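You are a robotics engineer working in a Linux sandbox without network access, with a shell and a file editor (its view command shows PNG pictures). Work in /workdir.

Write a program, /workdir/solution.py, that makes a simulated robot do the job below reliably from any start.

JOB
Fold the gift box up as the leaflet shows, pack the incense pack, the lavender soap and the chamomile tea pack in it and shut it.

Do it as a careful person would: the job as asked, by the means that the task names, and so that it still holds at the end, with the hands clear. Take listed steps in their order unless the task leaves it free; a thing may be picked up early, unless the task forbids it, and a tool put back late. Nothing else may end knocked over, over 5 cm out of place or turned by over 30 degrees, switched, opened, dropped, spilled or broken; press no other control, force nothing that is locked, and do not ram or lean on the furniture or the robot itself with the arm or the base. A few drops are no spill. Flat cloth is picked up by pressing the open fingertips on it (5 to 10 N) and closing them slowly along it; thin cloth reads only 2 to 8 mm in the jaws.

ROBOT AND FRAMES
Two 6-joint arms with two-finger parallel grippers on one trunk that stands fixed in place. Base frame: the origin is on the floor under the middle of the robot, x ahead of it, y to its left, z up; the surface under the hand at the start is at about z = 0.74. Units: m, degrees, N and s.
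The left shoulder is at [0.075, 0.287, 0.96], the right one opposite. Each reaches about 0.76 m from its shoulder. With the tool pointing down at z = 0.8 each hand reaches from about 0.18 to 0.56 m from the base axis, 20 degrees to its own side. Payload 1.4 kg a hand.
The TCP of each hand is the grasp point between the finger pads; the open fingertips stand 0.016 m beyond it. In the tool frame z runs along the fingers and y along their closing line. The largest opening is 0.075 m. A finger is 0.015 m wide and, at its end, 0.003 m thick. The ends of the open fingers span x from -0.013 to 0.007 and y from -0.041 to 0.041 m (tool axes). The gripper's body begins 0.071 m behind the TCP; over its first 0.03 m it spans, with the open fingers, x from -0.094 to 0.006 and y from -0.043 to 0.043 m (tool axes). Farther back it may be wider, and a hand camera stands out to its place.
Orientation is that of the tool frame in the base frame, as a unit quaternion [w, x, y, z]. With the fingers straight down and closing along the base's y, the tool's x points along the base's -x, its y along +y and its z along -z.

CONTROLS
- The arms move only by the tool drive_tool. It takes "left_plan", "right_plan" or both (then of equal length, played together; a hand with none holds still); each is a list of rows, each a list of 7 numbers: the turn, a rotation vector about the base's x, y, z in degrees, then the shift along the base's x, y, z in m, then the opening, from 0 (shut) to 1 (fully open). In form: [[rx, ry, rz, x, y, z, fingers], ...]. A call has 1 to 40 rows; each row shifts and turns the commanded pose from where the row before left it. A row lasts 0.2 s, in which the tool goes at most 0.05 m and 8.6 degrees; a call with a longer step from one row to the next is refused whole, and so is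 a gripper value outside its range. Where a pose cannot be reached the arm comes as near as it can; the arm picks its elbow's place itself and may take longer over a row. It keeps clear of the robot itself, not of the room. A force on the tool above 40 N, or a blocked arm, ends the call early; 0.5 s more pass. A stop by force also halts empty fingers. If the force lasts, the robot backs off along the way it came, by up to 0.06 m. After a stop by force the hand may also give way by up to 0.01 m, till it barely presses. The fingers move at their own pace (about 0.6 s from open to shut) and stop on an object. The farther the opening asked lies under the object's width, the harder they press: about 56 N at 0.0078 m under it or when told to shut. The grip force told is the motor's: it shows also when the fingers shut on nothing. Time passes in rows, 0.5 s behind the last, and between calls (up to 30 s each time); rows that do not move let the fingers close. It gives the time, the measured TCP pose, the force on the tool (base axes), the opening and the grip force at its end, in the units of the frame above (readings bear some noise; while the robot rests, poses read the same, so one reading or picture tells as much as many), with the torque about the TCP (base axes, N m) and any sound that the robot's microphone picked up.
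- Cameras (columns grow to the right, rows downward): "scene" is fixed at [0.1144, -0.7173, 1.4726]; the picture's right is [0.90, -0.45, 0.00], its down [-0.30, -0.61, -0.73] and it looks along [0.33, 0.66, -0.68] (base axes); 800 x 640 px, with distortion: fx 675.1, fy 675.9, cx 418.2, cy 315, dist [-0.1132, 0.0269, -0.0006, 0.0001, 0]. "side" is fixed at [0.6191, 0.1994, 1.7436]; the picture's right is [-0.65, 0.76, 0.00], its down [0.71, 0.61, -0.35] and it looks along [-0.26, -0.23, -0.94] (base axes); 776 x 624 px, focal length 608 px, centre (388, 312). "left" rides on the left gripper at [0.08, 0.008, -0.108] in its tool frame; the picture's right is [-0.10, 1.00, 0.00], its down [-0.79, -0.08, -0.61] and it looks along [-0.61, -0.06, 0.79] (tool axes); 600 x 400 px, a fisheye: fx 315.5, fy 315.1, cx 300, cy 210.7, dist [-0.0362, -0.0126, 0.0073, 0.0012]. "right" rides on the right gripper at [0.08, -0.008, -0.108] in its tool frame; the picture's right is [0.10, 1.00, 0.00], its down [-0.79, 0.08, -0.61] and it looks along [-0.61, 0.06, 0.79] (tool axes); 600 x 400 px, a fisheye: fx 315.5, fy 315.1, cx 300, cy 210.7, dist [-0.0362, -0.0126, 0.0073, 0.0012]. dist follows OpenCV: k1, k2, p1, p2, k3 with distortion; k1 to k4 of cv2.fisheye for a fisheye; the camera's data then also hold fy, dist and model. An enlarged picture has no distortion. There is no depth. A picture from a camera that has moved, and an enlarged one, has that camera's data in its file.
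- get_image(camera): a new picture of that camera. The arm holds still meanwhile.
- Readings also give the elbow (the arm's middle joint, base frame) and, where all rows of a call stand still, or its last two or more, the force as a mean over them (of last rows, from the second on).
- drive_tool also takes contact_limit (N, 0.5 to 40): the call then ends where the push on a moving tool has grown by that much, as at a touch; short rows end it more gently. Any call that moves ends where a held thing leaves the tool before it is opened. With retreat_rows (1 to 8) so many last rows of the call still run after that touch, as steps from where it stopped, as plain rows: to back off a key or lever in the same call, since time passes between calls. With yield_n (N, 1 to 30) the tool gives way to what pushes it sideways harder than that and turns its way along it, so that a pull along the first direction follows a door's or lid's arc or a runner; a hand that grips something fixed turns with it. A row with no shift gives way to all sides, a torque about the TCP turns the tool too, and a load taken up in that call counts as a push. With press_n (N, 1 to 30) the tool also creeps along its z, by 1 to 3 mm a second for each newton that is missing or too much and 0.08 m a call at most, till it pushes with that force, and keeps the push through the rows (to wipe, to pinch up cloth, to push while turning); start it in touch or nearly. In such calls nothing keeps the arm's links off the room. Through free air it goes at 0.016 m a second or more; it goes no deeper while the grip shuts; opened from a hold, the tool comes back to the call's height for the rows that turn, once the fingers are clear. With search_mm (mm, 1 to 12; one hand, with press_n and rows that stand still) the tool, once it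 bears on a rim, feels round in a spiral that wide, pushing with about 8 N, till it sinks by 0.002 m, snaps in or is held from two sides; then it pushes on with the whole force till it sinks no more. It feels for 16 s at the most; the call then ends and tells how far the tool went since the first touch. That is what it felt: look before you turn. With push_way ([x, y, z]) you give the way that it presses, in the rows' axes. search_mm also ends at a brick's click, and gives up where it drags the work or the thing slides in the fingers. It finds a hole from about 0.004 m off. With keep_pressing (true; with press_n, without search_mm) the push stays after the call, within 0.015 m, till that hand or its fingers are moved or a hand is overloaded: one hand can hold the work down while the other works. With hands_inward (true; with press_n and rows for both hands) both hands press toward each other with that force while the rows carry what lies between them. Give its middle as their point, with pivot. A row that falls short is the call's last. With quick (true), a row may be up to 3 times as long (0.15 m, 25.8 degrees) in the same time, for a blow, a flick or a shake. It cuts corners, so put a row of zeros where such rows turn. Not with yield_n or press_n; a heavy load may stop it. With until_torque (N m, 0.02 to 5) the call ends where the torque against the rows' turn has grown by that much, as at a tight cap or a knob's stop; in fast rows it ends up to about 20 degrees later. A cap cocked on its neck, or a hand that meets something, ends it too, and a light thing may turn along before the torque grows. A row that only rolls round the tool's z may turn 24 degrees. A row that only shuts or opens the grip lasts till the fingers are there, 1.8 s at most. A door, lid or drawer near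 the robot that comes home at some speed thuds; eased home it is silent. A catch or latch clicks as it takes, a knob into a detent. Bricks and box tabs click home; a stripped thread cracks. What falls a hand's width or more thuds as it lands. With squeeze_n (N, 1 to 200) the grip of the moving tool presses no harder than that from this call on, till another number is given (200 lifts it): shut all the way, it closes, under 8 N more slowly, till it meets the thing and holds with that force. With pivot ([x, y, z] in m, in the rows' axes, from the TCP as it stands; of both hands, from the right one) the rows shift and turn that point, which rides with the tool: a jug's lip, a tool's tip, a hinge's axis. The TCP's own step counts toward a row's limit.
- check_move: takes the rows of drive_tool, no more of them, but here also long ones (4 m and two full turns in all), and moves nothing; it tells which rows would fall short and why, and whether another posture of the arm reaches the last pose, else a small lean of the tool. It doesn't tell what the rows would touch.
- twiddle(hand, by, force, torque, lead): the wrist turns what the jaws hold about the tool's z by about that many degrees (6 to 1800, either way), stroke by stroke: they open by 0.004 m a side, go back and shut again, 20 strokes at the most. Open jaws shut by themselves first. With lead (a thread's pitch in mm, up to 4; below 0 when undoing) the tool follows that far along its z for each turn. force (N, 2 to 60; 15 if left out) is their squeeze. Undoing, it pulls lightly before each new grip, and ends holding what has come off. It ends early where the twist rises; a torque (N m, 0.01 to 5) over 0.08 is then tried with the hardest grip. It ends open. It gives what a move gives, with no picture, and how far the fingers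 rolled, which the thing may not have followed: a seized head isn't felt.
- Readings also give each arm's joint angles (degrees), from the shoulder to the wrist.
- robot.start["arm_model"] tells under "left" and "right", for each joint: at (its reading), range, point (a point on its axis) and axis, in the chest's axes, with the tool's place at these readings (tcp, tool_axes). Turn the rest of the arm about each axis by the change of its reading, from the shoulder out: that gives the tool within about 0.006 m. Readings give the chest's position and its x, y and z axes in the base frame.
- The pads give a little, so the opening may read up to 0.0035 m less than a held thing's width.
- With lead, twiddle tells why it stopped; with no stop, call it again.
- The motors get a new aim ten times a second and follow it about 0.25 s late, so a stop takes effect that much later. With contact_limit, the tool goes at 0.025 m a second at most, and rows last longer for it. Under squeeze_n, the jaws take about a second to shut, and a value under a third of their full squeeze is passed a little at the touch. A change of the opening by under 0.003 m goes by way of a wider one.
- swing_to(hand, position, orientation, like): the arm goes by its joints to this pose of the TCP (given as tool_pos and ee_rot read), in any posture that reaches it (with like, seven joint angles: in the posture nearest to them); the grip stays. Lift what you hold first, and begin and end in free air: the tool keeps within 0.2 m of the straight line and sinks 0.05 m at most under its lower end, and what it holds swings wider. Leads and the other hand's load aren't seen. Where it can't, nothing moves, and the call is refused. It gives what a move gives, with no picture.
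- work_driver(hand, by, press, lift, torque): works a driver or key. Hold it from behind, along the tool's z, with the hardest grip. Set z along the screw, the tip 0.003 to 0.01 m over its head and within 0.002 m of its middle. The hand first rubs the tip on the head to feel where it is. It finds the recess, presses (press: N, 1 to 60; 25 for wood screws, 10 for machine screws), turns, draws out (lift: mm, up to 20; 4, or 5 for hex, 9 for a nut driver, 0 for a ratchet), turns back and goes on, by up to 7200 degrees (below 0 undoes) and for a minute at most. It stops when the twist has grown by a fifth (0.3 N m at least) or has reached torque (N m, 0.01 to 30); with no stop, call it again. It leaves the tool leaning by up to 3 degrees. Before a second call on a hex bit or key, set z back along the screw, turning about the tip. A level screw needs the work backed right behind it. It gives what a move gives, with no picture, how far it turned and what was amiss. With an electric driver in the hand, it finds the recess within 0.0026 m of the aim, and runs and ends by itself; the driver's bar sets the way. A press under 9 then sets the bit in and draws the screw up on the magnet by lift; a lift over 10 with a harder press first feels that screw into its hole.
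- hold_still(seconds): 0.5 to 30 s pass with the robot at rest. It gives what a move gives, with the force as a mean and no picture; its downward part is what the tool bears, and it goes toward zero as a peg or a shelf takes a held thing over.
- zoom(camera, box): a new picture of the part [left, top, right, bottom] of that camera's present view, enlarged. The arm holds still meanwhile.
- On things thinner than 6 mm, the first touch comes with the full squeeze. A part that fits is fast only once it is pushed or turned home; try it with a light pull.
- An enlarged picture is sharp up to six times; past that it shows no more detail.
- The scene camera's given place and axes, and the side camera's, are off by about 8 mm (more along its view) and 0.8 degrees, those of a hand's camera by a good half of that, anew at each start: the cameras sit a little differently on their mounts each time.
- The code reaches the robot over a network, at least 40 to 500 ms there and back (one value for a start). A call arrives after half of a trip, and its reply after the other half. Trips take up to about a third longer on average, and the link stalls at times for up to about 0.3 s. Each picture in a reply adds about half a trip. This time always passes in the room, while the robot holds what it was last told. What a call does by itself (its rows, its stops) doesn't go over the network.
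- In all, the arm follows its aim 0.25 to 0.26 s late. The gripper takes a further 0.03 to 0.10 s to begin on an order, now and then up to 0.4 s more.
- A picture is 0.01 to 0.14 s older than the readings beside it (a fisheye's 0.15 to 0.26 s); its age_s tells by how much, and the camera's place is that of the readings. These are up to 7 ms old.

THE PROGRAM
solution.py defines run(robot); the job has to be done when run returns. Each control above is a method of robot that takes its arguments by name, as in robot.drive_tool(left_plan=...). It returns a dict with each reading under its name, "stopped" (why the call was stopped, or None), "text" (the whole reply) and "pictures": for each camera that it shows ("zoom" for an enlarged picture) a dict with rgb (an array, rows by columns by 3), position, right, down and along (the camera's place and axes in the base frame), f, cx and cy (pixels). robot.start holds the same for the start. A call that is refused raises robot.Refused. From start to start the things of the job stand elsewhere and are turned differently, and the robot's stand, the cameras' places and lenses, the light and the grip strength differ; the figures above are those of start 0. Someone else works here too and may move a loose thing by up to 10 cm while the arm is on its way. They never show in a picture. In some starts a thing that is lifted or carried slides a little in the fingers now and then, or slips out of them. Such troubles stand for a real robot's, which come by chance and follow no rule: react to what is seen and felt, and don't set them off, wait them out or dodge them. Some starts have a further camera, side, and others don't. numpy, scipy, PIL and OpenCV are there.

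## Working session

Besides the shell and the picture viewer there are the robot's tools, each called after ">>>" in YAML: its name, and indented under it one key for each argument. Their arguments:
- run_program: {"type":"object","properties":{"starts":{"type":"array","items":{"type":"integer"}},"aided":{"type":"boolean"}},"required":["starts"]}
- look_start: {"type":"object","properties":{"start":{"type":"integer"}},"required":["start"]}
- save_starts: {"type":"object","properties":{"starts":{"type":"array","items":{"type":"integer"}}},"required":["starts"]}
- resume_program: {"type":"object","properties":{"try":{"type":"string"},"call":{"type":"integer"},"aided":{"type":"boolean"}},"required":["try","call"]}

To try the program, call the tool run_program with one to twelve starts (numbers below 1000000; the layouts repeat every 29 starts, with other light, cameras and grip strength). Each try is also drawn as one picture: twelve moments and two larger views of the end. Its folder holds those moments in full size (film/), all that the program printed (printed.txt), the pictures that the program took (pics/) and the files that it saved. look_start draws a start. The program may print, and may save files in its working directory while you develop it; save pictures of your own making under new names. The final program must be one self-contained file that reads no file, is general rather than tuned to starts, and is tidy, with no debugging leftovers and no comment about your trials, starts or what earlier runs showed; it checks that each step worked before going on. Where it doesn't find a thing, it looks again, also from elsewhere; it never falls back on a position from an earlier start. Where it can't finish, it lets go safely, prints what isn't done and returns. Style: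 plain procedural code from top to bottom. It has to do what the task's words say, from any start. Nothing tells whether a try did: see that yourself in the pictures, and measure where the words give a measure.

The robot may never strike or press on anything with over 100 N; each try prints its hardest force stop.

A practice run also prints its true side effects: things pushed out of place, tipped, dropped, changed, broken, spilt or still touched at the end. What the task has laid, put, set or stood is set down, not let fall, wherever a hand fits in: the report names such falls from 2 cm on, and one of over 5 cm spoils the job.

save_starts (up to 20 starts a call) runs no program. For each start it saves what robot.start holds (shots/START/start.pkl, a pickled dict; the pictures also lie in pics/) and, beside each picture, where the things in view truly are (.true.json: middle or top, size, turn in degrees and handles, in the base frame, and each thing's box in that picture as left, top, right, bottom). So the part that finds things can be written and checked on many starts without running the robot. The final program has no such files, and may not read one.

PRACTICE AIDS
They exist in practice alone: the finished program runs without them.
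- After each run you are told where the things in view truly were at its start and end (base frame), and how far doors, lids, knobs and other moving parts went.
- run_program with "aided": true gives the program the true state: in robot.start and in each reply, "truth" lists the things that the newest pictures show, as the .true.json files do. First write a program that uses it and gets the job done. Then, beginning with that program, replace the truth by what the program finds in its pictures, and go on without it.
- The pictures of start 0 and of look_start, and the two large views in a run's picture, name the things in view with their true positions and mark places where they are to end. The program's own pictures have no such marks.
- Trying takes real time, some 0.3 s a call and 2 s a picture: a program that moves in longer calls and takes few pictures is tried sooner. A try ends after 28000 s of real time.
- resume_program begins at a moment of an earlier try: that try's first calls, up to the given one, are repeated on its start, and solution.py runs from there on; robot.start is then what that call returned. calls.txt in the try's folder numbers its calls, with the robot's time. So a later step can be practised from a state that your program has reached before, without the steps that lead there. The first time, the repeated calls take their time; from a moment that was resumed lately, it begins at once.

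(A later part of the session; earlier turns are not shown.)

```bash
cd /workdir && cat fin/5_items.py fin/6_run.py fin/dev.py build.sh
```

```text
# ---------------------------------------------------------------- the things to pack

# In the box frame: X, Y and the direction of the long side; and the corners of the room that each thing may take up,
# clear of the wings, the flap and the things that follow it.
PLACES = {'incense pack': (0, 48, 0), 'lavender soap': (38, -19, 90), 'chamomile tea pack': (-36, -19, 90)}
ROOM = {'incense pack': ((-81, 24), (81, 78)), 'lavender soap': ((2, -67), (81, 76)), 'chamomile tea pack': ((-81, -67), (81, 76))}
WORK_AREA = np.float32(both_halves([(70, -280), (165, -160), (165, 290), (110, 350)]))
WORK_PLACES = ((345, -100, 16), (365, -100, 0), (372, -105, 13), (388, -118, 7), (372, -20, 0))
OPEN = {**{named(kind, s): 90 for kind in ('side', 'ear', 'rear', 'wing') for s in (1, -1)}, **ROLLED, 'back': 24, 'lid': 16, 'flap': 73}
OPEN_BOX = np.vstack(panel_rims(OPEN)) + [*PACKING_PLACE, TABLE]


def find_items(views):
    link.views = views
    for name in ITEMS:
        fits = [fit for view in views if (fit := spot_item(view, name))]
        items[name] = max(fits, key=lambda fit: fit.quality, default=None)
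        dev_item('survey', name)  #D


def look_at_item(hand, name):
    items[name] = spot_item(picture(hand), name, give=1.5)
    dev_item('near', name)  #D
    check(items[name], 'it is not where it was seen')


def best_grasp(name, hands=SIDE, card=None):
    """The plainest grasp across the thing that an arm reaches past the box, or past these points of `card`: its
    awkwardness, the hand and the pose (base frame). With none, the awkwardness is infinite."""
    item, width = items[name], ITEMS[name][1]
    card = np.vstack(panel_rims(box.angles)) @ box.axes.T + box.origin if card is None else card
    grip, floor = (width + 20, CARD) if inside_box(name) else (75, 0)
    grasps = [(np.inf, None, None)]
    for hand, flip, skew, pitch, lean in product(hands, (0, 180), (0, 15, -15, 28, -28), (-15, -25, -35, -45, -5), (0, 10, -10)):
        pose = tip_at([*item.centre[:2], TABLE + floor + 4.5 + 0.6 * abs(lean)], aim(item.yaw + flip + skew, pitch, lean), grip)
        if at_ease(hand, pose):
            centres, radii = hand_balls(pose)
            clash = max(0, (radii[:, None] + 32 - norm(centres[:, None] - card)).max())
            far = norm(pose.p - shoulder(hand)) / 1000
            grasps.append((abs(skew) / 10 + abs(lean) / 5 + abs(pitch + 15) / 40 + clash / 4 + far / 2, hand, pose))
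    return min(grasps, key=lambda grasp: grasp[0])


def shoving_way(name, hand):
    """The first and last pose (base frame) of shut fingers that push the thing toward the middle of the arm's reach."""
    item = items[name]
    way = unit((shoulder(hand) + 400 * X - item.centre) * [1, 1, 0])
    half = np.array(ITEMS[name]) / 2
    depth = (half / (abs(way @ turn(item.yaw * Z)) + 1e-6)).min()
    ways = []
    for gap, yaw, pitch, lean in product((20, 10, 0), range(0, 360, 15), (-10, -25, -45), (0, 20, -20, 35, -35, 50, -50)):
        start = tip_at([*(item.centre - (depth + gap) * way)[:2], TABLE + 6], aim(yaw, pitch, lean))
        end = shifted(start, (gap + 60) * way)
        if start.R[2, 2] < -0.6 and at_ease(hand, start) and at_ease(hand, end):
            ways.append((abs(lean) - pitch - 30 * abs(start.R[:, 1] @ way) - 3 * gap, start, end))
    check(ways, 'no hand reaches it')
    return min(ways, key=lambda way: way[0])[1:]


def shove(name):
    hand = min(SIDE, key=lambda hand: norm(items[name].centre - shoulder(hand)))
    travel(hand, to_box(shifted(shoving_way(name, hand)[0], 45 * Z)))
    look_at_item(hand, name)
    start, end = map(to_box, shoving_way(name, hand))
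    travel(hand, shifted(start, 45 * Z))
    settle(hand, shifted(start, 30 * Z), 3, rounds=2)
    nudge(hand, -30 * Z, speed=8)
    nudge(hand, end.p - start.p, speed=10)
    dev_state('shoved', hand)  #D
    go(hand, shifted(end, 45 * Z), linger=2)
    look_at_item(hand, name)


def pick_up(name):
    """Gives the hand and the pose (base frame) in which it has gripped the thing."""
    for _ in range(3):
        if not best_grasp(name)[1]:
            shove(name)
    _, hand, pose = best_grasp(name)
    check(hand, 'no hand reaches it')
    travel(hand, to_box(within_reach(hand, shifted(pose, 100 * Z))))
    for _ in range(5):
        before = pose
        look_at_item(hand, name)
        pose = best_grasp(name, [hand])[2]
        check(pose, 'this hand does not reach it')
        low = arms[hand].read.p[2] < pose.p[2] + 60
        if low and norm(pose.p - before.p) < 12 and norm(turn_of(pose.R @ before.R.T)) < 17:
            break
        if norm(turn_of(pose.R @ before.R.T)) > 90:
            travel(hand, to_box(shifted(pose, 45 * Z)))
        go(hand, to_box(shifted(pose, 45 * Z)), spin=8)
    settle(hand, to_box(shifted(pose, 32 * Z)), 2, rounds=2)
    nudge(hand, -32 * Z, speed=8)
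    dev_state('grasp', hand)  #D
    check(to_base(measured(hand)).p[2] < pose.p[2] + 9, 'a finger landed on something')
    check(-5 < jaws(hand, 0, 20) - ITEMS[name][1] < 22, 'the fingers missed it')
    return hand, pose


def holds(hand, name):
    return arms[hand].command.grip == 0 and arms[hand].read.grip > ITEMS[name][1] - 12


def put_down(hand, name, pose):
    """Lowers the held thing to this pose (box frame), lets go of it and draws the fingers up."""
    settle(hand, shifted(pose, 55 * Z), 1.5, rounds=2)
    check(holds(hand, name), 'it slipped out of the fingers')
    nudge(hand, -57 * Z, speed=10)
    check(measured(hand).p[2] < pose.p[2] + 9, 'it has come down on something')
    jaws(hand, min(arms[hand].read.grip + 10, 75))
    nudge(hand, 70 * Z, speed=20)


def in_the_way(name, centre, yaw):
    """How deep the thing would lie in the room that the blank and the hands need."""
    rim = cuboid(ITEMS[name], centre, yaw)
    here = np.array([*box.origin[:2], heading(box.axes[:, 0])])
    depths = []
    for x, y, turned in (*np.linspace(here, WORK_PLACES[0], 3), *WORK_PLACES):
        points = (rim - [x, y, 0]) @ turn(turned * Z)
        depths += [cv2.pointPolygonTest(WORK_AREA, tuple(point[:2]), True) for point in points[:len(rim) // 2]]
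    return max(0, *depths)


def parking_place(name, hand, grasp):
    """A pose (base frame) that sets the thing down on free cloth, out of the way and easy to reach."""
    places = []
    for x, y in product(range(280, 620, 30), range(310, 560, 30)):
        centre = np.array([x, y * SIDE[hand], TABLE + 10])
        yaw = heading(shoulder(hand) - centre)
        twist = turn((yaw - heading(np.cross(grasp.R[:, 1], -Z))) * Z)
        pose = Pose(centre * [1, 1, 0] + twist @ ((grasp.p - items[name].centre) * [1, 1, 0]) + grasp.p[2] * Z, twist @ grasp.R, 75)
        if not at_ease(hand, pose) or not at_ease(hand, tip_at(centre, aim(yaw, -25), 75)):
            continue
        ground = cuboid(np.add(ITEMS[name], (70, 50, 0)) * [1, 1, 0], centre - 10 * Z, yaw)
        uvs = [pixels(view, ground)[None] for view in link.views]
        cloth = sum(sample(view.colours['cloth'] + view.colours[name], uv) for view, uv in zip(link.views, uvs))
        seen = sum(sample(np.float32(view.hidden == 0), uv) for view, uv in zip(link.views, uvs))
        crowding = sum(max(0, 130 - norm(other.centre - centre)) for other in items.values() if other and other is not items[name])
        cost = norm(centre - items[name].centre) + 30 * in_the_way(name, centre, yaw) + 30 * crowding + 1500 * (cloth <= seen / 2).mean()
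        places.append((cost, centre, yaw, pose))
    check(places, 'there is no place to put it')
    return min(places, key=lambda place: place[0])[1:]


def park(name):
    """Puts a thing aside if it lies where the box is to be folded, or where no hand can grip it squarely."""
    check(items[name], 'it is not to be seen')
    for _ in range(3):
        if best_grasp(name, card=OPEN_BOX)[0] < 1 and in_the_way(name, items[name].centre, items[name].yaw) < 8:
            return
        hand, grasp = pick_up(name)
        centre, yaw, pose = parking_place(name, hand, grasp)
        go(hand, *(to_box(shifted(p, 45 * Z, 0)) for p in (grasp, pose)), speed=20, spin=6)
        put_down(hand, name, to_box(shifted(pose, 0, 0)))
        look_at_item(hand, name)
        travel(hand, rest_pose(hand))
        if norm(items[name].centre - centre) < 30 and best_grasp(name, card=OPEN_BOX)[0] < 1:
            return


def inside_box(name):
    return (abs((items[name].centre - box.origin) @ box.axes)[:2] < (90, 85)).all()


def lies_well(name):
    rim = ((cuboid(ITEMS[name], items[name].centre, items[name].yaw) - box.origin) @ box.axes)[:, :2]
    return (rim > ROOM[name][0]).all() and (rim < ROOM[name][1]).all()


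def carry_in(hand, name, grasp):
    """Carries the thing low, past the open lid, and sets it down on the box's floor. If that fails, it is put back."""
    x, y, direction = PLACES[name]
    start = to_box(shifted(grasp, 0, 0))
    height = tip_of(start)[2] + (0 if inside_box(name) else CARD)

    def pose(x, y, height, yaw):
        twist = turn((yaw - heading(np.cross(start.R[:, 1], -Z))) * Z)
        return tip_at([x, y, height], twist @ start.R)
    yaw = max((direction, direction + 180), key=lambda yaw: joint_margin(hand, to_base(pose(x, y, 60, yaw))))
    way = [start, shifted(start, 40 * Z)]
    if start.p[1] > 130:
        way += [pose(160, max(start.p[1] - 60, 150), 60, 100), pose(155, 110, 90, 95), pose(120, 25, 90, 95)]
    else:
        way += [shifted(start, 80 * Z)]
    way += [pose(x, y, 85, yaw)]
    way_back = [to_base(pose) for pose in way[::-1]]
    go(hand, *way[1:], speed=25, spin=8)
    try:
        check(holds(hand, name), 'it slipped out of the fingers')
        look(hand, slack=ANYWHERE, moved=True)
        check(at_packing_place(45), 'the box has been moved')
        go(hand, pose(x, y, height + 60, yaw))
        look(hand, slack=(6, 3), moved=True)
        put_down(hand, name, pose(x, y, height, yaw))
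    except Mishap:
        if holds(hand, name):
            go(hand, *map(to_box, way_back[:-1]), speed=25, spin=8)
            put_down(hand, name, to_box(way_back[-1]))
        raise


def pack(name):
    check(items[name], 'it is not to be seen')
    inside = inside_box(name)
    if not at_packing_place(30):
        set_box_down()
    if inside:
        travel('left', tip_at([0, -10, 110], aim(120), 75))
        look('left', slack=ANYWHERE, moved=True)
        look_at_item('left', name)
        travel('left', rest_pose('left'))
        if lies_well(name):
            return
    elif best_grasp(name)[0] >= 1.5:
        park(name)
    hand, grasp = pick_up(name)
    carry_in(hand, name, grasp)
    jaws(hand, 75)
    look(hand, slack=(6, 3))
    look_at_item(hand, name)
    travel(hand, rest_pose(hand))
    check(lies_well(name), 'it does not lie well in the box')


# ---------------------------------------------------------------- the job

def start_afresh(step):
    """After a mishap: hands off, and a new look at the whole table."""
    let_go()
    if step is not find_blank:
        views = survey()
        find_box(views, [heading(box.axes[:, 0])], 30, LID_STATES if step is shut_lid else ({},))
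        if step in (park, pack):
            find_items(views)
        if step is not shut_lid:
            look_over_wall()
            travel('right', rest_pose('right'))


def carry_out(title, step, *arguments):
    """Tries a step a few times, and tells whether it worked."""
    for link.attempt in range(4):
        try:
            link.note('==', title, link.attempt)  #D
            if link.attempt:
                start_afresh(step)
            step(*arguments)
            return True
        except Mishap as mishap:
            print(f'{title}: {mishap}')
            link.note('!!', mishap)  #D
    return False


def run(robot):
    link.robot, link.reply, link.clicks = robot, robot.start, 0
    take_stock(1)
    place_box(0, 0, 0)
    box.angles, box.folded = {}, set()
    steps = [('find the blank', find_blank),
             *((f'clear the {name} out of the way', park, name) for name in ITEMS),
             ('fold the far side up', fold_side, 1),
             ('fold the near side up', fold_side, -1),
             ('fold the ears in', fold_ears),
             ('fold and lock the front wall', fold_front_wall),
             ('raise the back wall', raise_back_wall),
             ('fold the near wing', fold_wing, -1),
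             ('fold the far wing', fold_wing, 1),
             ('fold the flap', fold_flap),
             ('set the box down for packing', set_box_down),
             *((f'pack the {name}', pack, name) for name in ITEMS),
             ('shut the lid', shut_lid)]
    for number, step in enumerate(steps):
        if not carry_out(*step):
            print('Not done:', '; '.join(title for title, *_ in steps[number:]))
            carry_out('let go', let_go)
            return
    print('The gift box is folded, packed and shut.')


# ---- dev only
import pickle
np.set_printoptions(suppress=True,precision=1,linewidth=200)
SH={'left side':'side-','right side':'side+','left front ear':'ear-','right front ear':'ear+','left back ear':'rear-','right back ear':'rear+','front wall':'front','wall top':'top','inner wall':'inner','back wall':'back','lid':'lid','left lid wing':'wing-','right lid wing':'wing+','lid flap':'flap'}
D=SimpleNamespace(log=[],true={},shown={},things={},views=[],n=0)
def _note(*a): D.log.append(f"{link.reply.get('time_s',0):.0f} "+' '.join(map(str,a)))
link.note=_note
def _v(v): return ','.join(str(int(round(x))) for x in v)
def _truth(r):
    for t in r.get('truth',[]):
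        if 'now' in t and t['name'][9:] in SH:
            n=SH[t['name'][9:]]; D.true[n if link.mirror>0 else n.translate({43:45,45:43})]=t['now']
        elif 'yaw' in t: D.things[t['name']]=t
def _pose(n):
    t=D.things.get(n)
    if t: return np.array(t['centre'])*1000*[1,link.mirror,1],(t['yaw'] if link.mirror>0 else 180-t['yaw'])
def dev_box():
    t=_pose('gift box'); return f"est {_v([*box.origin[:2],heading(box.axes[:,0])])}"+(f" true {_v([*t[0][:2],t[1]])}" if t else '')
def dev_called(r):
    _truth(r); D.n+=1
    if r.get('stopped'): _note('STOP',r['stopped'][:75])
    for l in r['text'].split('\n'):
        if not l.startswith(('stops so far','time_s','left_','right_','chest','left joints','right joints','stopped','picture','scene','left:','right:')) and l.strip(): _note('>>',l[:5]+l[l.find('('):][:110] if 'reach' in l else l[:100])
def _changes():
    ch={k:v for k,v in D.true.items() if abs(v-D.shown.get(k,0))>1.5}; D.shown.update(ch); return ' '.join(f'{k}{v:.0f}' for k,v in ch.items())
def dev_state(tag,h):
    a=arms[h]; F=box.axes.T@reflection()@link.reply[real(h)+'_force']
    _note(tag,h[0],f"w{a.read.grip:.1f} tip {_v(tip_of(measured(h)))} e {_v(measured(h).p-commanded(h).p)} F {_v(F)} |",_changes())
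def dev_view(h,v): D.views.append(dict(h=h,t=link.reply.get('time_s',0),view={k:(np.clip(x,0,255).astype(np.uint8) if k=='rgb' else x) for k,x in vars(v).items() if k not in('colours','evidence','hidden')},mount=arms[h].mount,width=arms[h].read.grip,origin=box.origin,axes=box.axes,angles=dict(box.angles),true=dict(D.true),read=tuple(arms[h].read),pose=_pose('gift box'),q=link.reply[real(h)+'_joint angles'],mirror=link.mirror))
def dev_fit(h,f,free,slack,guesses):
    D.views[-1].update(fit={**vars(f),'angles':dict(f.angles)},free=free,slack=slack,guesses=guesses); R=f.axes@arms[h].mount[1].T; m=measured(h)
    _note(f"look#{len(D.views)-1} {h[0]} n{f.count} b{f.bare:.2f} d {_v(f.eye-R@arms[h].mount[0]-m.p)} t {_v(turn_of(R@m.R.T))}",*[f"{n}{f.angles[n]:.0f}({D.true.get(n,0):.0f})" for n in free or {}],dev_box())
def dev_item(tag,n):
    i=items[n]; t=_pose(n)
    _note(f'item#{len(D.views)-1}',tag,n[:7],i and f"q{i.quality:.2f} at {_v([*i.centre,i.yaw])} inbox {_v(box.axes.T@(i.centre-box.origin))}",i and t and f"err {_v([*(i.centre-t[0]),(i.yaw-t[1]+90)%180-90])}")
_run=run
def run(robot):
    link.mirror=1; link.reply=robot.start; _truth(robot.start)
    try: _run(robot)
    finally:
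        _note('END',D.n,'calls',{k:round(v) for k,v in D.true.items()}); open('log.txt','w').write('\n'.join(D.log)+'\n'); pickle.dump(D.views,open('views.pkl','wb'))
#!/bin/bash
cd /workdir
if [ "$1" = final ]; then cat fin/[1-6]*.py | grep -v '#D$' > solution.py; else cat fin/[1-6]*.py fin/dev.py $1 > solution.py; fi
python3 -m py_compile solution.py
```

```bash
cd /workdir && cat fin/2_vision.py; grep -v taken runs/059_start10/log.txt | head -150
```

```text
# ---------------------------------------------------------------- reading pictures

# log(red / green) and log(blue / green)
COLOURS = {'grey': (0.08, -0.06), 'cloth': (-0.12, -0.23), 'card': (0.32, -0.45), 'shade': (0.6, -0.85), 'dark wood': (0.6, -0.05),
           'incense pack': (0.95, -0.5), 'lavender soap': (0.18, 0.2), 'chamomile tea pack': (0.25, -1.2)}


def project(view, P):
    """Pixels of points given in the fisheye camera's own axes."""
    r = np.hypot(P[..., 0], P[..., 1]) + 1e-9
    t = np.arctan2(r, P[..., 2])
    k = np.polyval([*view.dist[::-1], 1], np.minimum(t * t, 2)) * t / r
    return k[..., None] * P[..., :2] * view.focal + view.centre


def pixels(view, P):
    """Pixels of points in the base frame."""
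    return project(view, (P - view.eye) @ view.axes)


def sample(image, uv):
    uv = uv.astype(np.float32)
    return cv2.remap(image, uv[..., 0], uv[..., 1], cv2.INTER_LINEAR, borderMode=cv2.BORDER_REPLICATE)


def cover(shape, outlines):
    """A mask of the convex hulls of these sets of pixels."""
    mask = np.zeros(shape[:2], np.uint8)
    for uv in outlines:
        cv2.fillConvexPoly(mask, cv2.convexHull((16 * uv).astype(np.int32)), 1, shift=4)
    return mask


def own_hand(view, mount, width):
    """The pixels that the camera's own hand hides."""
    finger = ([(6.5, 0, 16), (-5.5, 0, 16), (6.5, 3, 16), (6.5, 7, -11), (-34, 0, -11), (-34, 7, -11)],
              [(6.5, 0, -11), (6.5, 7, -11), (-34, 0, -11), (-58, 0, -33), (6.5, 16, -33), (6.5, 0, -33)],
              [(6.5, 0, -33), (6.5, 16, -33), (-58, 0, -33), (-98, 0, -45), (6.5, 26, -58), (-98, 26, -58), (6.5, 0, -76)])
    parts = [np.array(part) * [1, s, 1] + s * width / 2 * Y for part in finger for s in (1, -1)]
    parts.append(np.array([(x, y, z) for x in (6, -94) for y in (-62, -30, 0, 30, 62) for z in (-60, -90)]))
    mask = cover(view.rgb.shape, [project(view, (part - mount[0]) @ mount[1]) for part in parts])
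    mask[[0, -1]] = mask[:, [0, -1]] = 1
    return cv2.dilate(mask, np.ones((9, 9), np.uint8))


def chroma(rgb):
    return np.log((rgb[..., ::2] + 4) / (rgb[..., 1:2] + 4))


def colour_cast(rgb):
    """How far the cloth in this picture lies off its usual colour, as far as a cast can explain it."""
    cloth = chroma(rgb)[(norm(chroma(rgb) - COLOURS['cloth']) < 0.17) & (rgb[..., 1] > 40)]
    return np.clip(np.median(cloth, 0) - COLOURS['cloth'], -0.1, 0.1) if len(cloth) > 10000 else np.zeros(2)


def sort_colours(view):
    """For each colour a mask of the pixels that are nearest to it. The soap's white label counts as soap."""
    rgb = cv2.GaussianBlur(view.rgb, (0, 0), 0.7)
    nearest = norm(chroma(rgb)[..., None, :] - np.array(list(COLOURS.values()))).argmin(-1).astype(np.uint8)
    nearest[rgb.max(2) < 22] = 0
    kinds = list(COLOURS)
    soap = kinds.index('lavender soap')
    nearest[(nearest == soap) & (rgb[..., 2] < 55)] = 0
    nearest[(nearest == kinds.index('shade')) & (rgb[..., 0] < 130)] = kinds.index('card')
    nearest[view.hidden > 0] = 0
    rims = cv2.morphologyEx(np.uint8(nearest == soap), cv2.MORPH_CLOSE, np.ones((3, 3), np.uint8))
    for rim in cv2.findContours(rims, cv2.RETR_EXTERNAL, cv2.CHAIN_APPROX_SIMPLE)[0]:
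        cv2.fillConvexPoly(nearest, cv2.convexHull(rim), soap)
    return {name: np.float32((nearest == k) & (view.hidden == 0)) for k, name in enumerate(kinds)}


def climb(score, start, steps):
    """The local maximum of the score, and its place."""
    simplex = np.vstack([np.zeros(len(steps)), np.eye(len(steps))])
    result = minimize(lambda x: -score(start + x * steps), simplex[0], method='Nelder-Mead',
                      options=dict(initial_simplex=simplex, xatol=0.04, fatol=np.inf))
    return -result.fun, start + result.x * steps


def calibrate_mount(view, mount, width):
    """The camera's true place and axes on the tool, from where the open fingertips show against card."""
    corners = np.array([(-20, 0, 2.6), (-5.5, 0, 16), (6.5, 0, 16), (6.5, 2.3, 16), (6.5, 6.0, -5)])
    rim = np.vstack([np.linspace(a, b, n, endpoint=False) for a, b, n in zip(corners, corners[1:], (14, 12, 4, 24))])
    place, axes = mount
    tint = view.rgb[..., 0] - view.rgb[..., 2]
    steps = np.arange(-20, 20.1, 0.25)
    shifts = np.stack(np.meshgrid(steps, steps), -1).reshape(-1, 1, 2)
    tips, seen = [], []
    for s in (1, -1):
        P = rim * [1, s, 1] + s * (width / 2 + 0.7) * Y
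        uv = project(view, (P - place) @ axes)
        out = unit(np.gradient(uv, axis=0))[:, ::-1] * [s, -s]
        contrast = (sample(tint, uv + shifts + out) - sample(tint, uv + shifts - out)).mean(1)
        link.note('contrast', contrast.max().round(1), shifts[contrast.argmax(), 0])  #D
        check(contrast.max() > 10, 'a fingertip does not show against the card')
        tips.append(P[22:34].mean(0))
        seen.append(project(view, (tips[-1] - place) @ axes) + shifts[contrast.argmax(), 0])

    def misfit(x):
        return np.r_[(project(view, (tips - place - x[:3]) @ turn(x[3:]) @ axes) - seen).ravel() / 0.3, x[:3] / 4, x[3:] / 0.3]
    x = least_squares(misfit, np.zeros(6)).x
    return place + x[:3], turn(-x[3:]) @ axes


# ---------------------------------------------------------------- the box in a picture: roughly, by its silhouette

RIMS = [points_round(outline, 50) for _, _, _, outline in PANELS.values()]


def panel_rims(angles):
    return [rim @ R[:, :2].T + t for rim, R, t in zip(RIMS, *stacked_frames(angles))]


def silhouette(view, rims, origin, axes):
    """The box's mask in the picture, at a quarter of its size."""
    uv = pixels(view, np.vstack(rims) @ axes.T + origin) / 4 - 0.375
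    return cover(view.evidence.shape, np.split(uv, np.cumsum([len(rim) for rim in rims[:-1]])))


def card_evidence(view):
    masks = view.colours
    evidence = masks['card'] - masks['cloth'] - 0.3 * (masks['grey'] + masks['incense pack'])
    return cv2.resize(evidence, None, fx=0.25, fy=0.25, interpolation=cv2.INTER_AREA)


def overlap(views, rims, origin, axes):
    return sum((view.evidence * silhouette(view, rims, origin, axes)).sum() for view in views)


def likely_places(views, angles, origin, axes, xs, ys, twists):
    """The two places at which the box covers most card, out of these shifts and twists from the given place."""
    rims = panel_rims(angles)
    places = [(origin + [x, y, 0], axes @ turn(twist * Z)) for x, y, twist in product(xs, ys, twists)]
    return sorted(places, key=lambda place: -overlap(views, rims, *place))[:2]


def fit_silhouette(views, origin, axes, angles, free, slack):
    """Moves the box, and the creases in `free` (name: expected error), till it covers most card and least cloth.
    slack: the expected error of its place and of its turn. Gives the score and the new origin, axes and angles."""
    sigma = np.array([slack[0], slack[0], slack[1], *free.values()], float)

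    def state(x):
        return (origin + [x[0], x[1], 0], axes @ turn(x[2] * Z),
                {**angles, **{name: angles.get(name, 0) + change for name, change in zip(free, x[3:])}})

    def score(x):
        o, B, a = state(x)
        return overlap(views, panel_rims(a), o, B) - 6 * (x / sigma) @ (x / sigma)
    best, x = climb(score, np.zeros(len(sigma)), sigma)
    return (best, *state(x))


# ---------------------------------------------------------------- the box in a picture: finely, by its edges

def panel_edges():
    """Points along the panels' edges: their panel, whether they lie on a crease, their place, direction and outward normal."""
    outlines = [np.float32(panel[3]) for panel in PANELS.values()]
    rows = []
    for k, outline in enumerate(outlines):
        for a, b in zip(outline, np.roll(outline, -1, 0)):
            along = unit(b - a)
            out = along[::-1] * [1, -1]
            count = max(1, int(norm(b - a) / 6))
            for point in a + (np.arange(count)[:, None] + 0.5) / count * (b - a):
                crease = any(cv2.pointPolygonTest(other, tuple(point + 0.5 * out), False) > 0 for other in outlines)
                rows.append([k, crease, *point, 0, *along, 0, *out, 0])
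    rows = np.array(rows)
    return rows[:, 0].astype(int), rows[:, 1] > 0, rows[:, 2:5], rows[:, 5:8], rows[:, 8:11]


EDGE_PANEL, EDGE_CREASE, EDGE_POINT, EDGE_ALONG, EDGE_OUT = panel_edges()


def carried(R, P):
    return np.einsum('nij,nj->ni', R, P)


def panels_on_rays(Rs, ts, eye, P):
    """Whether another panel lies in front of each edge point P, and whether one lies behind it, seen from the eye."""
    before, behind = np.zeros((2, len(P)), bool)
    for k, (R, t, panel) in enumerate(zip(Rs, ts, PANELS.values())):
        a, b = (eye - t) @ R, (P - t) @ R
        corners = np.array(panel[3])
        sides = np.roll(corners, -1, 0) - corners
        for level in (-CARD / 2, CARD / 2):
            f = (a[2] - level) / (a[2] - b[:, 2] + 1e-9)
            d = (a + f[:, None] * (b - a))[:, None, :2] - corners
            hit = (sides[:, 0] * d[..., 1] - sides[:, 1] * d[..., 0] >= 0).all(1) & (EDGE_PANEL != k) & (f > 0)
            before |= hit & (f < 1)
            behind |= hit & (f >= 1)
    return before, behind


def visible_edges(view, eye, axes, angles):
    """The edge points in view: their panel, place in the flat blank, pixel, outward direction, and if card lies behind.
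    A crease counts only where it is part of the box's silhouette."""
    Rs, ts = stacked_frames(angles)
    R, t = Rs[EDGE_PANEL], ts[EDGE_PANEL]
    sight = carried(R.transpose(0, 2, 1), eye - t) - EDGE_POINT
    flat = EDGE_POINT + np.where(EDGE_CREASE, -1, np.sign(sight[:, 2]))[:, None] * Z * CARD / 2
    P = carried(R, flat) + t
    away = unit(np.cross(EDGE_ALONG, sight))
    away = carried(R, away * np.sign((away * EDGE_OUT).sum(1))[:, None])
    uv = project(view, (P - eye) @ axes)
    out = unit(project(view, (P + carried(R, EDGE_ALONG) - eye) @ axes) - uv)[:, ::-1] * [1, -1]
    out *= np.sign(((project(view, (P + away - eye) @ axes) - uv) * out).sum(1))[:, None]
    hidden = panels_on_rays(Rs, ts, eye, P - 0.7 * away)[0]
    crowded = np.logical_or(*panels_on_rays(Rs, ts, eye, P + 1.2 * away))
    keep = ~np.where(EDGE_CREASE, crowded, hidden) & ((P - eye) @ axes[:, 2] > 20) & (uv > 4).all(1) & (uv < np.array(view.rgb.shape[1::-1]) - 5).all(1)
    return EDGE_PANEL[keep], flat[keep], uv[keep], out[keep], crowded[keep]


def find_edges(view, uv, out, reach):
    """How far along `out` the picture shows card ending, and how plainly."""
    steps = np.arange(-reach - 3, reach + 3.1, 0.5)
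    line = uv[:, None] + steps[:, None] * out[:, None]
    red, green, _ = np.moveaxis(sample(view.rgb, line), 2, 0)
    brown = (red - green) / (red + green + 25) / 0.13
    dark = 0.6 - red[:, 9:-3] / (red[:, :-12] + 1)
    plain = np.clip(np.minimum(brown[:, :-12] - 0.2, np.maximum(-brown[:, 12:] - 0.1, dark)) * 4, 0, 1)
    slope = ((red - green)[:, 5:-7] - (red - green)[:, 7:-5]) / (red[:, :-12] + 20)
    score = slope * plain * (sample(view.hidden, line)[:, 6:-6] == 0) * np.exp(-0.5 * (steps[6:-6] / reach) ** 2)
    k = np.clip(score.argmax(1), 1, score.shape[1] - 2)
    a, b, c = (slope[np.arange(len(k)), k + j] for j in (-1, 0, 1))
    fine = np.clip((a - c) / (2 * (a - 2 * b + c) - 1e-9), -1, 1)
    return steps[6:-6][k] + fine / 2, np.clip(score.max(1) / 0.04, 0, 1)


def fit_edges(view, origin, axes, angles, free, slack, start):
    """Fits the camera's pose in the box frame, and the creases in `free`, to the card's edges in the picture, beginning
    at `start` (origin, axes, angles). Gives the number of edge points that agree, the camera's place and axes, the angles."""
    eye, pivot = axes.T @ (view.eye - origin), axes.T @ (view.tool - origin)
    sigma = np.array([slack[0], slack[0], 3, 2, 2, slack[1], *free.values()], float)
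    x = np.r_[start[1].T @ (view.tool - start[0]) - pivot, turn_of(start[1].T @ axes),
              [start[2].get(name, 0) - angles.get(name, 0) for name in free]]

    def state(x):
        R = turn(x[3:6])
        return (R @ (eye - pivot) + pivot + x[:3], R @ axes.T @ view.axes,
                {**angles, **{name: angles.get(name, 0) + change for name, change in zip(free, x[6:])}})

    def misfit(x):
        e, A, a = state(x)
        Rs, ts = stacked_frames(a)
        return (project(view, (carried(Rs[panel], flat) + ts[panel] - e) @ A) * out).sum(1) - goal
    for reach in (16, 10, 5, 3):
        panel, flat, uv, out, crowded = visible_edges(view, *state(x))
        if len(panel) < 10:
            return (0, *state(x))
        offset, weight = find_edges(view, uv, out, reach)
        weight *= ~crowded | (reach < 6)
        goal = (uv * out).sum(1) + offset
        J = np.array([misfit(x + d) - misfit(x - d) for d in np.eye(len(x)) * 0.05]).T / 0.1
        for scale in np.geomspace(reach, max(reach / 8, 0.5), 6):
            r = misfit(x)
            w = weight / (1 + (r / scale) ** 2) ** 2 / (2 + scale ** 2)
            x = x - np.linalg.solve(J.T @ (J * w[:, None]) + np.diag(sigma ** -2), J.T @ (w * r) + x / sigma ** 2)
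    return (int(((weight > 0.5) & (abs(misfit(x)) < 1.2)).sum()), *state(x))


def fit_box(view, places, guesses, free, slack):
    """The best fit from these places and guesses of the angles: the agreeing edge points, the camera's place and axes
    in the box frame, the angles, and the share of the box's silhouette that the picture shows to be cloth."""
    starts = [(places[0], guesses[0], (*places[0], guesses[0]))]
    starts += [(place, guess, fit_silhouette([view], *place, guess, free, slack)[1:]) for place, guess in product(places, guesses)]
    fits = []
    for place, guess, start in starts:
        count, eye, A, angles = fit_edges(view, *place, guess, free, slack, start)
        B = view.axes @ A.T
        inside = view.evidence[silhouette(view, panel_rims(angles), view.eye - B @ eye, B) > 0]
        bare = (inside < -0.9).sum() / max((abs(inside) > 0.9).sum(), 1)
        fits.append((count + inside.sum() / 15, SimpleNamespace(count=count, eye=eye, axes=A, angles=angles, bare=bare)))
    return max(fits, key=lambda fit: fit[0])[1]


# ---------------------------------------------------------------- the things to pack in a picture

def fit_item(view, name, centre, yaw, give):
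    """Fits the thing's silhouette to its colour; its height may change by about `give`."""
    masks, size = view.colours, np.array(ITEMS[name])
    evidence = masks[name] - masks['cloth'] - 0.6 * masks['card']

    def outline(x, size):
        return cover(evidence.shape, [pixels(view, cuboid(size, x[:3], x[3]))])

    def score(x):
        return float(np.vdot(evidence, outline(x, size))) / area - 0.004 * ((x[2] - centre[2]) / give) ** 2
    area = max(outline(np.r_[centre, yaw], size).sum(), 1)
    x = climb(score, np.r_[centre, yaw], np.array([12, 12, give, 25]))[1]
    inside = outline(x, size) > 0
    ring = (outline(x, size + [40, 40, 10]) > 0) & ~inside
    free = (masks['cloth'] + masks['card'] - 4 * masks[name])[ring].sum() / max(ring.sum(), 1)
    quality = max(evidence[inside].sum(), 0) / max(inside.sum(), 300) * max(free, 0) ** 2
    return SimpleNamespace(centre=x[:3], yaw=x[3], quality=quality)


def spot_item(view, name, give=0.1):
    """The likeliest place of the thing in this picture, or None."""
    blobs = cv2.morphologyEx(view.colours[name].astype(np.uint8), cv2.MORPH_CLOSE, np.ones((7, 7), np.uint8))
    _, _, stats, middles = cv2.connectedComponentsWithStats(blobs)
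    grid = np.mgrid[130:800:5, -750:750:5, TABLE + 10:TABLE + 11].reshape(3, -1).T
    uv = pixels(view, grid)
    fits = []
    for k in np.argsort(-stats[1:, 4])[:6] + 1:
        miss = norm(uv - middles[k])
        if stats[k, 4] > 40 and miss.min() < 10:
            fits += [fit_item(view, name, grid[miss.argmin()], yaw, give) for yaw in (0, 60, 120)]
    return max((fit for fit in fits if fit.quality > 0.08), key=lambda fit: fit.quality, default=None)
0 == find the blank 0
9 find_box [7832, 7833, 7480, 7474] est 304,-186,-31 true 324,-172,-29
21 look#4 l n176 b0.00 d -6,-14,-2 t 2,1,-1 est 304,-186,-31 true 324,-172,-29
24 contrast 18.4 [1.5 2. ]
24 contrast 26.8 [1.8 0.2]
26 look#6 l n184 b0.00 d 1,1,-1 t 0,0,1 est 318,-177,-31 true 324,-172,-29
29 look#7 l n182 b0.01 d 3,1,3 t -1,1,0 est 315,-178,-31 true 324,-172,-29
29 bias left [ 2.2 -0.3  1. ] [np.float64(-2.8), np.float64(0.2)] -1.1
29 look#8 l n183 b0.01 d 0,0,1 t 0,0,0 est 313,-176,-31 true 324,-172,-29
37 look#9 r n163 b0.00 d 1,-5,-2 t 1,-1,-4 est 318,-177,-30 true 324,-172,-29
41 contrast 31.4 [10.2 -2.5]
41 contrast 24.8 [ 5.  -2.5]
43 look#11 r n157 b0.00 d -6,-3,2 t 0,0,0 est 316,-172,-26 true 324,-172,-29
46 look#12 r n178 b0.00 d 8,3,0 t 0,0,0 est 323,-173,-26 true 324,-172,-29
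46 bias right [ 0.7 -0.9 -3.1] [np.float64(0.7), np.float64(0.7)] 1.3
46 look#13 r n178 b0.00 d 0,0,0 t 0,0,0 est 314,-172,-26 true 324,-172,-29
60 item#17 survey incense q0.42 at 406,-489,750,40 inbox 227,-236,10 err -5,3,0,-1
60 item#17 survey lavende q0.86 at 525,138,750,-46 inbox 25,369,10 err 1,-2,0,1
60 item#17 survey chamomi q0.73 at 402,220,750,104 inbox -123,381,10 err 1,1,0,0
60 == clear the incense pack out of the way 0
60 == clear the lavender soap out of the way 0
67 item#18 near lavende q0.75 at 532,142,750,132 inbox 29,376,10 err 8,2,0,-1
69 item#19 near lavende q0.92 at 528,138,749,131 inbox 27,370,9 err 4,-2,-1,-2
71 item#20 near lavende q0.87 at 530,140,751,131 inbox 28,373,11 err 6,0,1,-2
76 grasp l w74.9 tip 29,373,13 e 2,2,4 F 0,1,0 | 
79 jaws l w47.8 tip 27,373,10 e 0,1,1 F -1,0,0 | 
89 jaws l w58.0 tip -9,548,17 e 0,0,0 F 0,1,-1 | 
90 item#21 near lavende q0.79 at 586,316,750,5 inbox -9,554,10 err 5,7,0,-1
95 == clear the chamomile tea pack out of the way 0
100 item#22 near chamomi q0.68 at 407,220,752,-77 inbox -118,382,12 err 6,1,2,-1
102 item#23 near chamomi q0.60 at 405,225,753,-78 inbox -122,386,13 err 4,6,3,-2
107 grasp l w74.8 tip -122,387,5 e 2,2,2 F 0,0,1 | 
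110 jaws l w48.8 tip -123,386,4 e 1,1,1 F -1,0,0 | 
120 jaws l w58.8 tip -197,512,6 e 1,1,1 F 0,1,1 | 
122 item#24 near chamomi q0.82 at 411,376,751,11 inbox -191,521,11 err 2,6,1,-1
125 == fold the far side up 0
125 drag [-6.  27.1] 16 [array([-57.3, 300. ]), array([  36.4, -106.9])]
141 look#25 r n153 b0.00 d 10,11,-1 t 0,0,11 est 331,-145,-13 true 341,-152,-24
141 drag [-6.8 21. ] 16 [array([-39.9, 300.2]), array([  23.5, -161.8])]
152 look#26 r n163 b0.00 d 7,8,1 t 0,0,8 est 342,-130,-8 true 357,-136,-16
152 drag [-11.1  17.3] 16 [array([ -6.3, 300.5]), array([  -7.2, -161.6])]
162 look#27 r n185 b0.00 d 12,5,0 t 0,0,10 est 350,-117,0 true 366,-123,-10
162 drag [-16.3  13.9] 16 [array([ 25. , 300.8]), array([ -26.1, -161.4])]
172 look#28 r n171 b0.00 d 11,2,0 t 0,0,10 est 351,-108,6 true 370,-114,-4
172 drag [-23.2  11.8] 16 [array([ 59.6, 301. ]), array([ -38.3, -161.2])]
184 look#29 r n178 b0.00 d 15,0,0 t 0,0,12 est 347,-101,12 true 368,-108,0
184 drag [-22.3   8.4] 14 [array([ 68.1, 301.1]), array([ -40.6, -161.1])]
195 look#30 r n172 b0.00 d 13,1,0 t 0,0,11 est 345,-100,14 true 365,-106,3
195 drag [-19.6   7.5] 11 [array([ 68.1, 301.2]), array([ -40.7, -161. ])]
205 look#31 r n176 b0.00 d 12,0,0 t 0,0,10 est 345,-100,14 true 364,-104,4
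205 drag [-17.3   5.9] 10 [array([ 68.2, 301.2]), array([ -40.7, -161. ])]
215 look#32 r n171 b0.00 d 10,0,0 t 0,0,9 est 345,-100,14 true 362,-104,5
224 look#33 r n74 b0.01 d 1,-4,1 t 0,0,0 est 360,-104,5 true 362,-104,5
227 look#34 r n66 b0.01 d 0,1,0 t 0,0,0 est 359,-100,5 true 362,-104,5
232 down r w42.4 tip 120,-138,3 e 2,-1,9 F -3,0,5 | 
237 look#35 r n68 b0.01 d 0,1,0 t 0,0,0 est 359,-100,5 true 362,-104,5
242 down r w42.4 tip 116,-141,3 e 4,0,9 F -1,0,4 | 
242 drop 0.18
246 look#36 r n70 b0.01 d 0,1,0 t 0,0,0 est 359,-100,5 true 362,-104,5
251 down r w42.5 tip 115,-142,0 e 3,-1,7 F -3,-1,3 | 
251 drop 2.89
253 jaws r w31.9 tip 116,-142,1 e 3,0,7 F 1,0,3 | 
256 >> left (row 7: the arm can't take that pose from this posture; short by 0.005 m and 0.0 degrees)
258 >> left (row 1: the arm can't take that pose from this posture; short by 0.017 m and 1.0 degrees)
259 >> left (row 1: the arm can't take that pose from this posture; short by 0.017 m and 0.0 degrees)
260 >> left (row 1: the arm can't take that pose from this posture; short by 0.015 m and 0.0 degrees)
261 !! the arm cannot follow its path
261 == fold the far side up 1
262 jaws r w47.8 tip 114,-144,19 e 9,-1,8 F 1,0,2 | front-3 ear+-2 side+28
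262 >> left (row 2: the arm can't take that pose from this posture; short by 0.014 m and 0.0 degrees)
263 >> left (row 1: the arm can't take that pose from this posture; short by 0.01 m and 0.0 degrees)
264 >> left (row 1: joint 4 at its end (1 is at the shoulder); short by 0.009 m and 0.0 degrees)
265 >> left (row 1: joint 4 at its end (1 is at the shoulder); short by 0.02 m and 1.0 degrees)
287 find_box [6741, 6743] est 354,-97,2 true 357,-100,3
291 look#41 r n153 b0.01 d -3,5,1 t 0,0,0 est 354,-97,2 true 357,-100,3
295 drag [-11.9   2.5] 11 [array([ 13.1, 261.2]), array([ -17., -161.])]
310 look#42 r n168 b0.00 d 16,-1,0 t 0,0,10 est 345,-100,14 true 357,-99,4
310 drag [-12.    1.3] 10 [array([ 13.2, 261.3]), array([ -17., -161.])]
318 look#43 r n161 b0.00 d 13,-1,0 t 0,0,8 est 345,-100,14 true 357,-99,5
318 drag [-11.1   0.8] 8 [array([ 13.2, 261.3]), array([ -17. , -160.9])]
327 look#44 r n151 b0.00 d 12,-1,0 t 0,0,8 est 345,-100,14 true 355,-99,6
327 drag [-9.5  0.4] 8 [array([ 13.2, 261.3]), array([ -17. , -160.9])]
336 look#45 r n153 b0.00 d 10,0,0 t 0,0,7 est 345,-100,14 true 354,-98,7
336 drag [-9.   0.8] 7 [array([ 13.2, 261.3]), array([ -17.1, -160.9])]
344 look#46 r n149 b0.00 d 9,-1,0 t 0,0,6 est 345,-100,14 true 354,-98,8
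349 look#47 l n116 b0.00 d -2,4,-2 t 2,2,0 side--0(0) side+24(27) est 353,-99,8 true 354,-98,8
359 look#48 r n52 b0.01 d 1,-4,2 t 0,0,0 est 353,-99,8 true 354,-98,8
362 look#49 r n50 b0.01 d 0,0,0 t 0,0,0 est 351,-95,8 true 354,-98,8
367 down r w43.5 tip 123,-138,13 e 5,0,6 F -3,0,5 | front0 side+26
370 look#50 r n56 b0.01 d -3,0,0 t 0,0,0 est 351,-95,8 true 355,-98,8
374 down r w43.6 tip 113,-141,10 e 0,0,5 F -7,0,6 | 
374 drop 2.54
376 jaws r w0.1 tip 119,-141,9 e 6,-1,4 F -1,-1,2 | side+18
376 !! the ear slid out of the fingers
376 == fold the far side up 2
398 find_box [9691, 9699] est 354,-101,10 true 358,-99,10
403 look#55 r n181 b0.00 d -5,1,2 t 0,-1,0 est 354,-101,10 true 358,-99,10
407 drag [-13.5   4. ] 4 [array([ 13.3, 261.4]), array([ -17.1, -160.8])]
421 look#56 r n151 b0.00 d -1,2,0 t 0,0,4 est 345,-100,14 true 356,-99,10
421 drag [-11.4   2.5] 4 [array([ 13.3, 261.4]), array([ -17.1, -160.7])]
429 look#57 r n162 b0.00 d -1,1,1 t 0,0,3 est 345,-100,14 true 355,-99,11
429 drag [-9.9  1.6] 3 [array([ 13.3, 261.5]), array([ -17.1, -160.7])]
437 look#58 r n162 b0.00 d -1,1,0 t 0,0,3 est 345,-100,14 true 353,-99,11
444 look#59 l n130 b0.00 d 0,5,-2 t 1,2,0 side--0(0) side+19(21) est 354,-100,11 true 353,-99,11
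453 look#60 r n59 b0.01 d 1,-5,1 t 0,1,0 est 354,-100,11 true 353,-99,11
457 look#61 r n53 b0.01 d 0,1,0 t 0,0,0 est 351,-96,12 true 353,-99,11
462 down r w43.6 tip 122,-139,12 e 4,-2,7 F -4,1,5 | side+21
466 look#62 r n55 b0.01 d -1,1,0 t 0,0,0 est 351,-96,12 true 354,-99,11
471 down r w43.5 tip 113,-141,8 e 0,-3,6 F -5,0,6 | 
471 drop 3.22
473 jaws r w0.2 tip 117,-141,3 e 4,-3,1 F -2,0,1 | 
473 !! the ear slid out of the fingers
473 == fold the far side up 3
494 find_box [5555, 5566] est 354,-83,14 true 358,-89,14
498 look#67 r n181 b0.00 d -2,7,1 t 0,0,0 est 354,-83,14 true 358,-89,14
503 drag [-14.2  -6.9] 0 [array([ 13.4, 261.6]), array([ -17.1, -160.6])]
516 look#68 r n151 b0.00 d -8,0,0 t 0,0,0 est 345,-100,14 true 352,-97,14
522 look#69 l n130 b0.00 d -1,3,-2 t 1,2,0 side--0(0) side+19(21) est 352,-98,14 true 352,-97,14
532 look#70 r n60 b0.01 d 1,-6,1 t 0,0,0 est 352,-98,14 true 352,-97,14
536 look#71 r n54 b0.01 d 0,1,0 t 0,0,0 est 350,-93,14 true 352,-97,14
540 down r w43.0 tip 121,-138,11 e 4,-4,8 F -3,-1,5 | 
545 look#72 r n56 b0.01 d -3,0,0 t 0,0,0 est 350,-93,14 true 355,-96,15
550 down r w43.0 tip 114,-141,8 e 0,-6,6 F -4,-1,5 | 
550 drop 2.76
552 jaws r w0.0 tip 117,-140,4 e 3,-5,2 F -1,0,1 | 
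552 !! the ear slid out of the fingers
552 == let go 0
564 END 318 calls {'rear-': 0, 'wing-': 0, 'back': 0, 'lid': 0, 'side-': 0, 'front': 0, 'top': 0, 'inner': 0, 'ear+': -1, 'flap': 0, 'side+': 21, 'rear+': 0, 'ear-': 0, 'wing+': 0}
```

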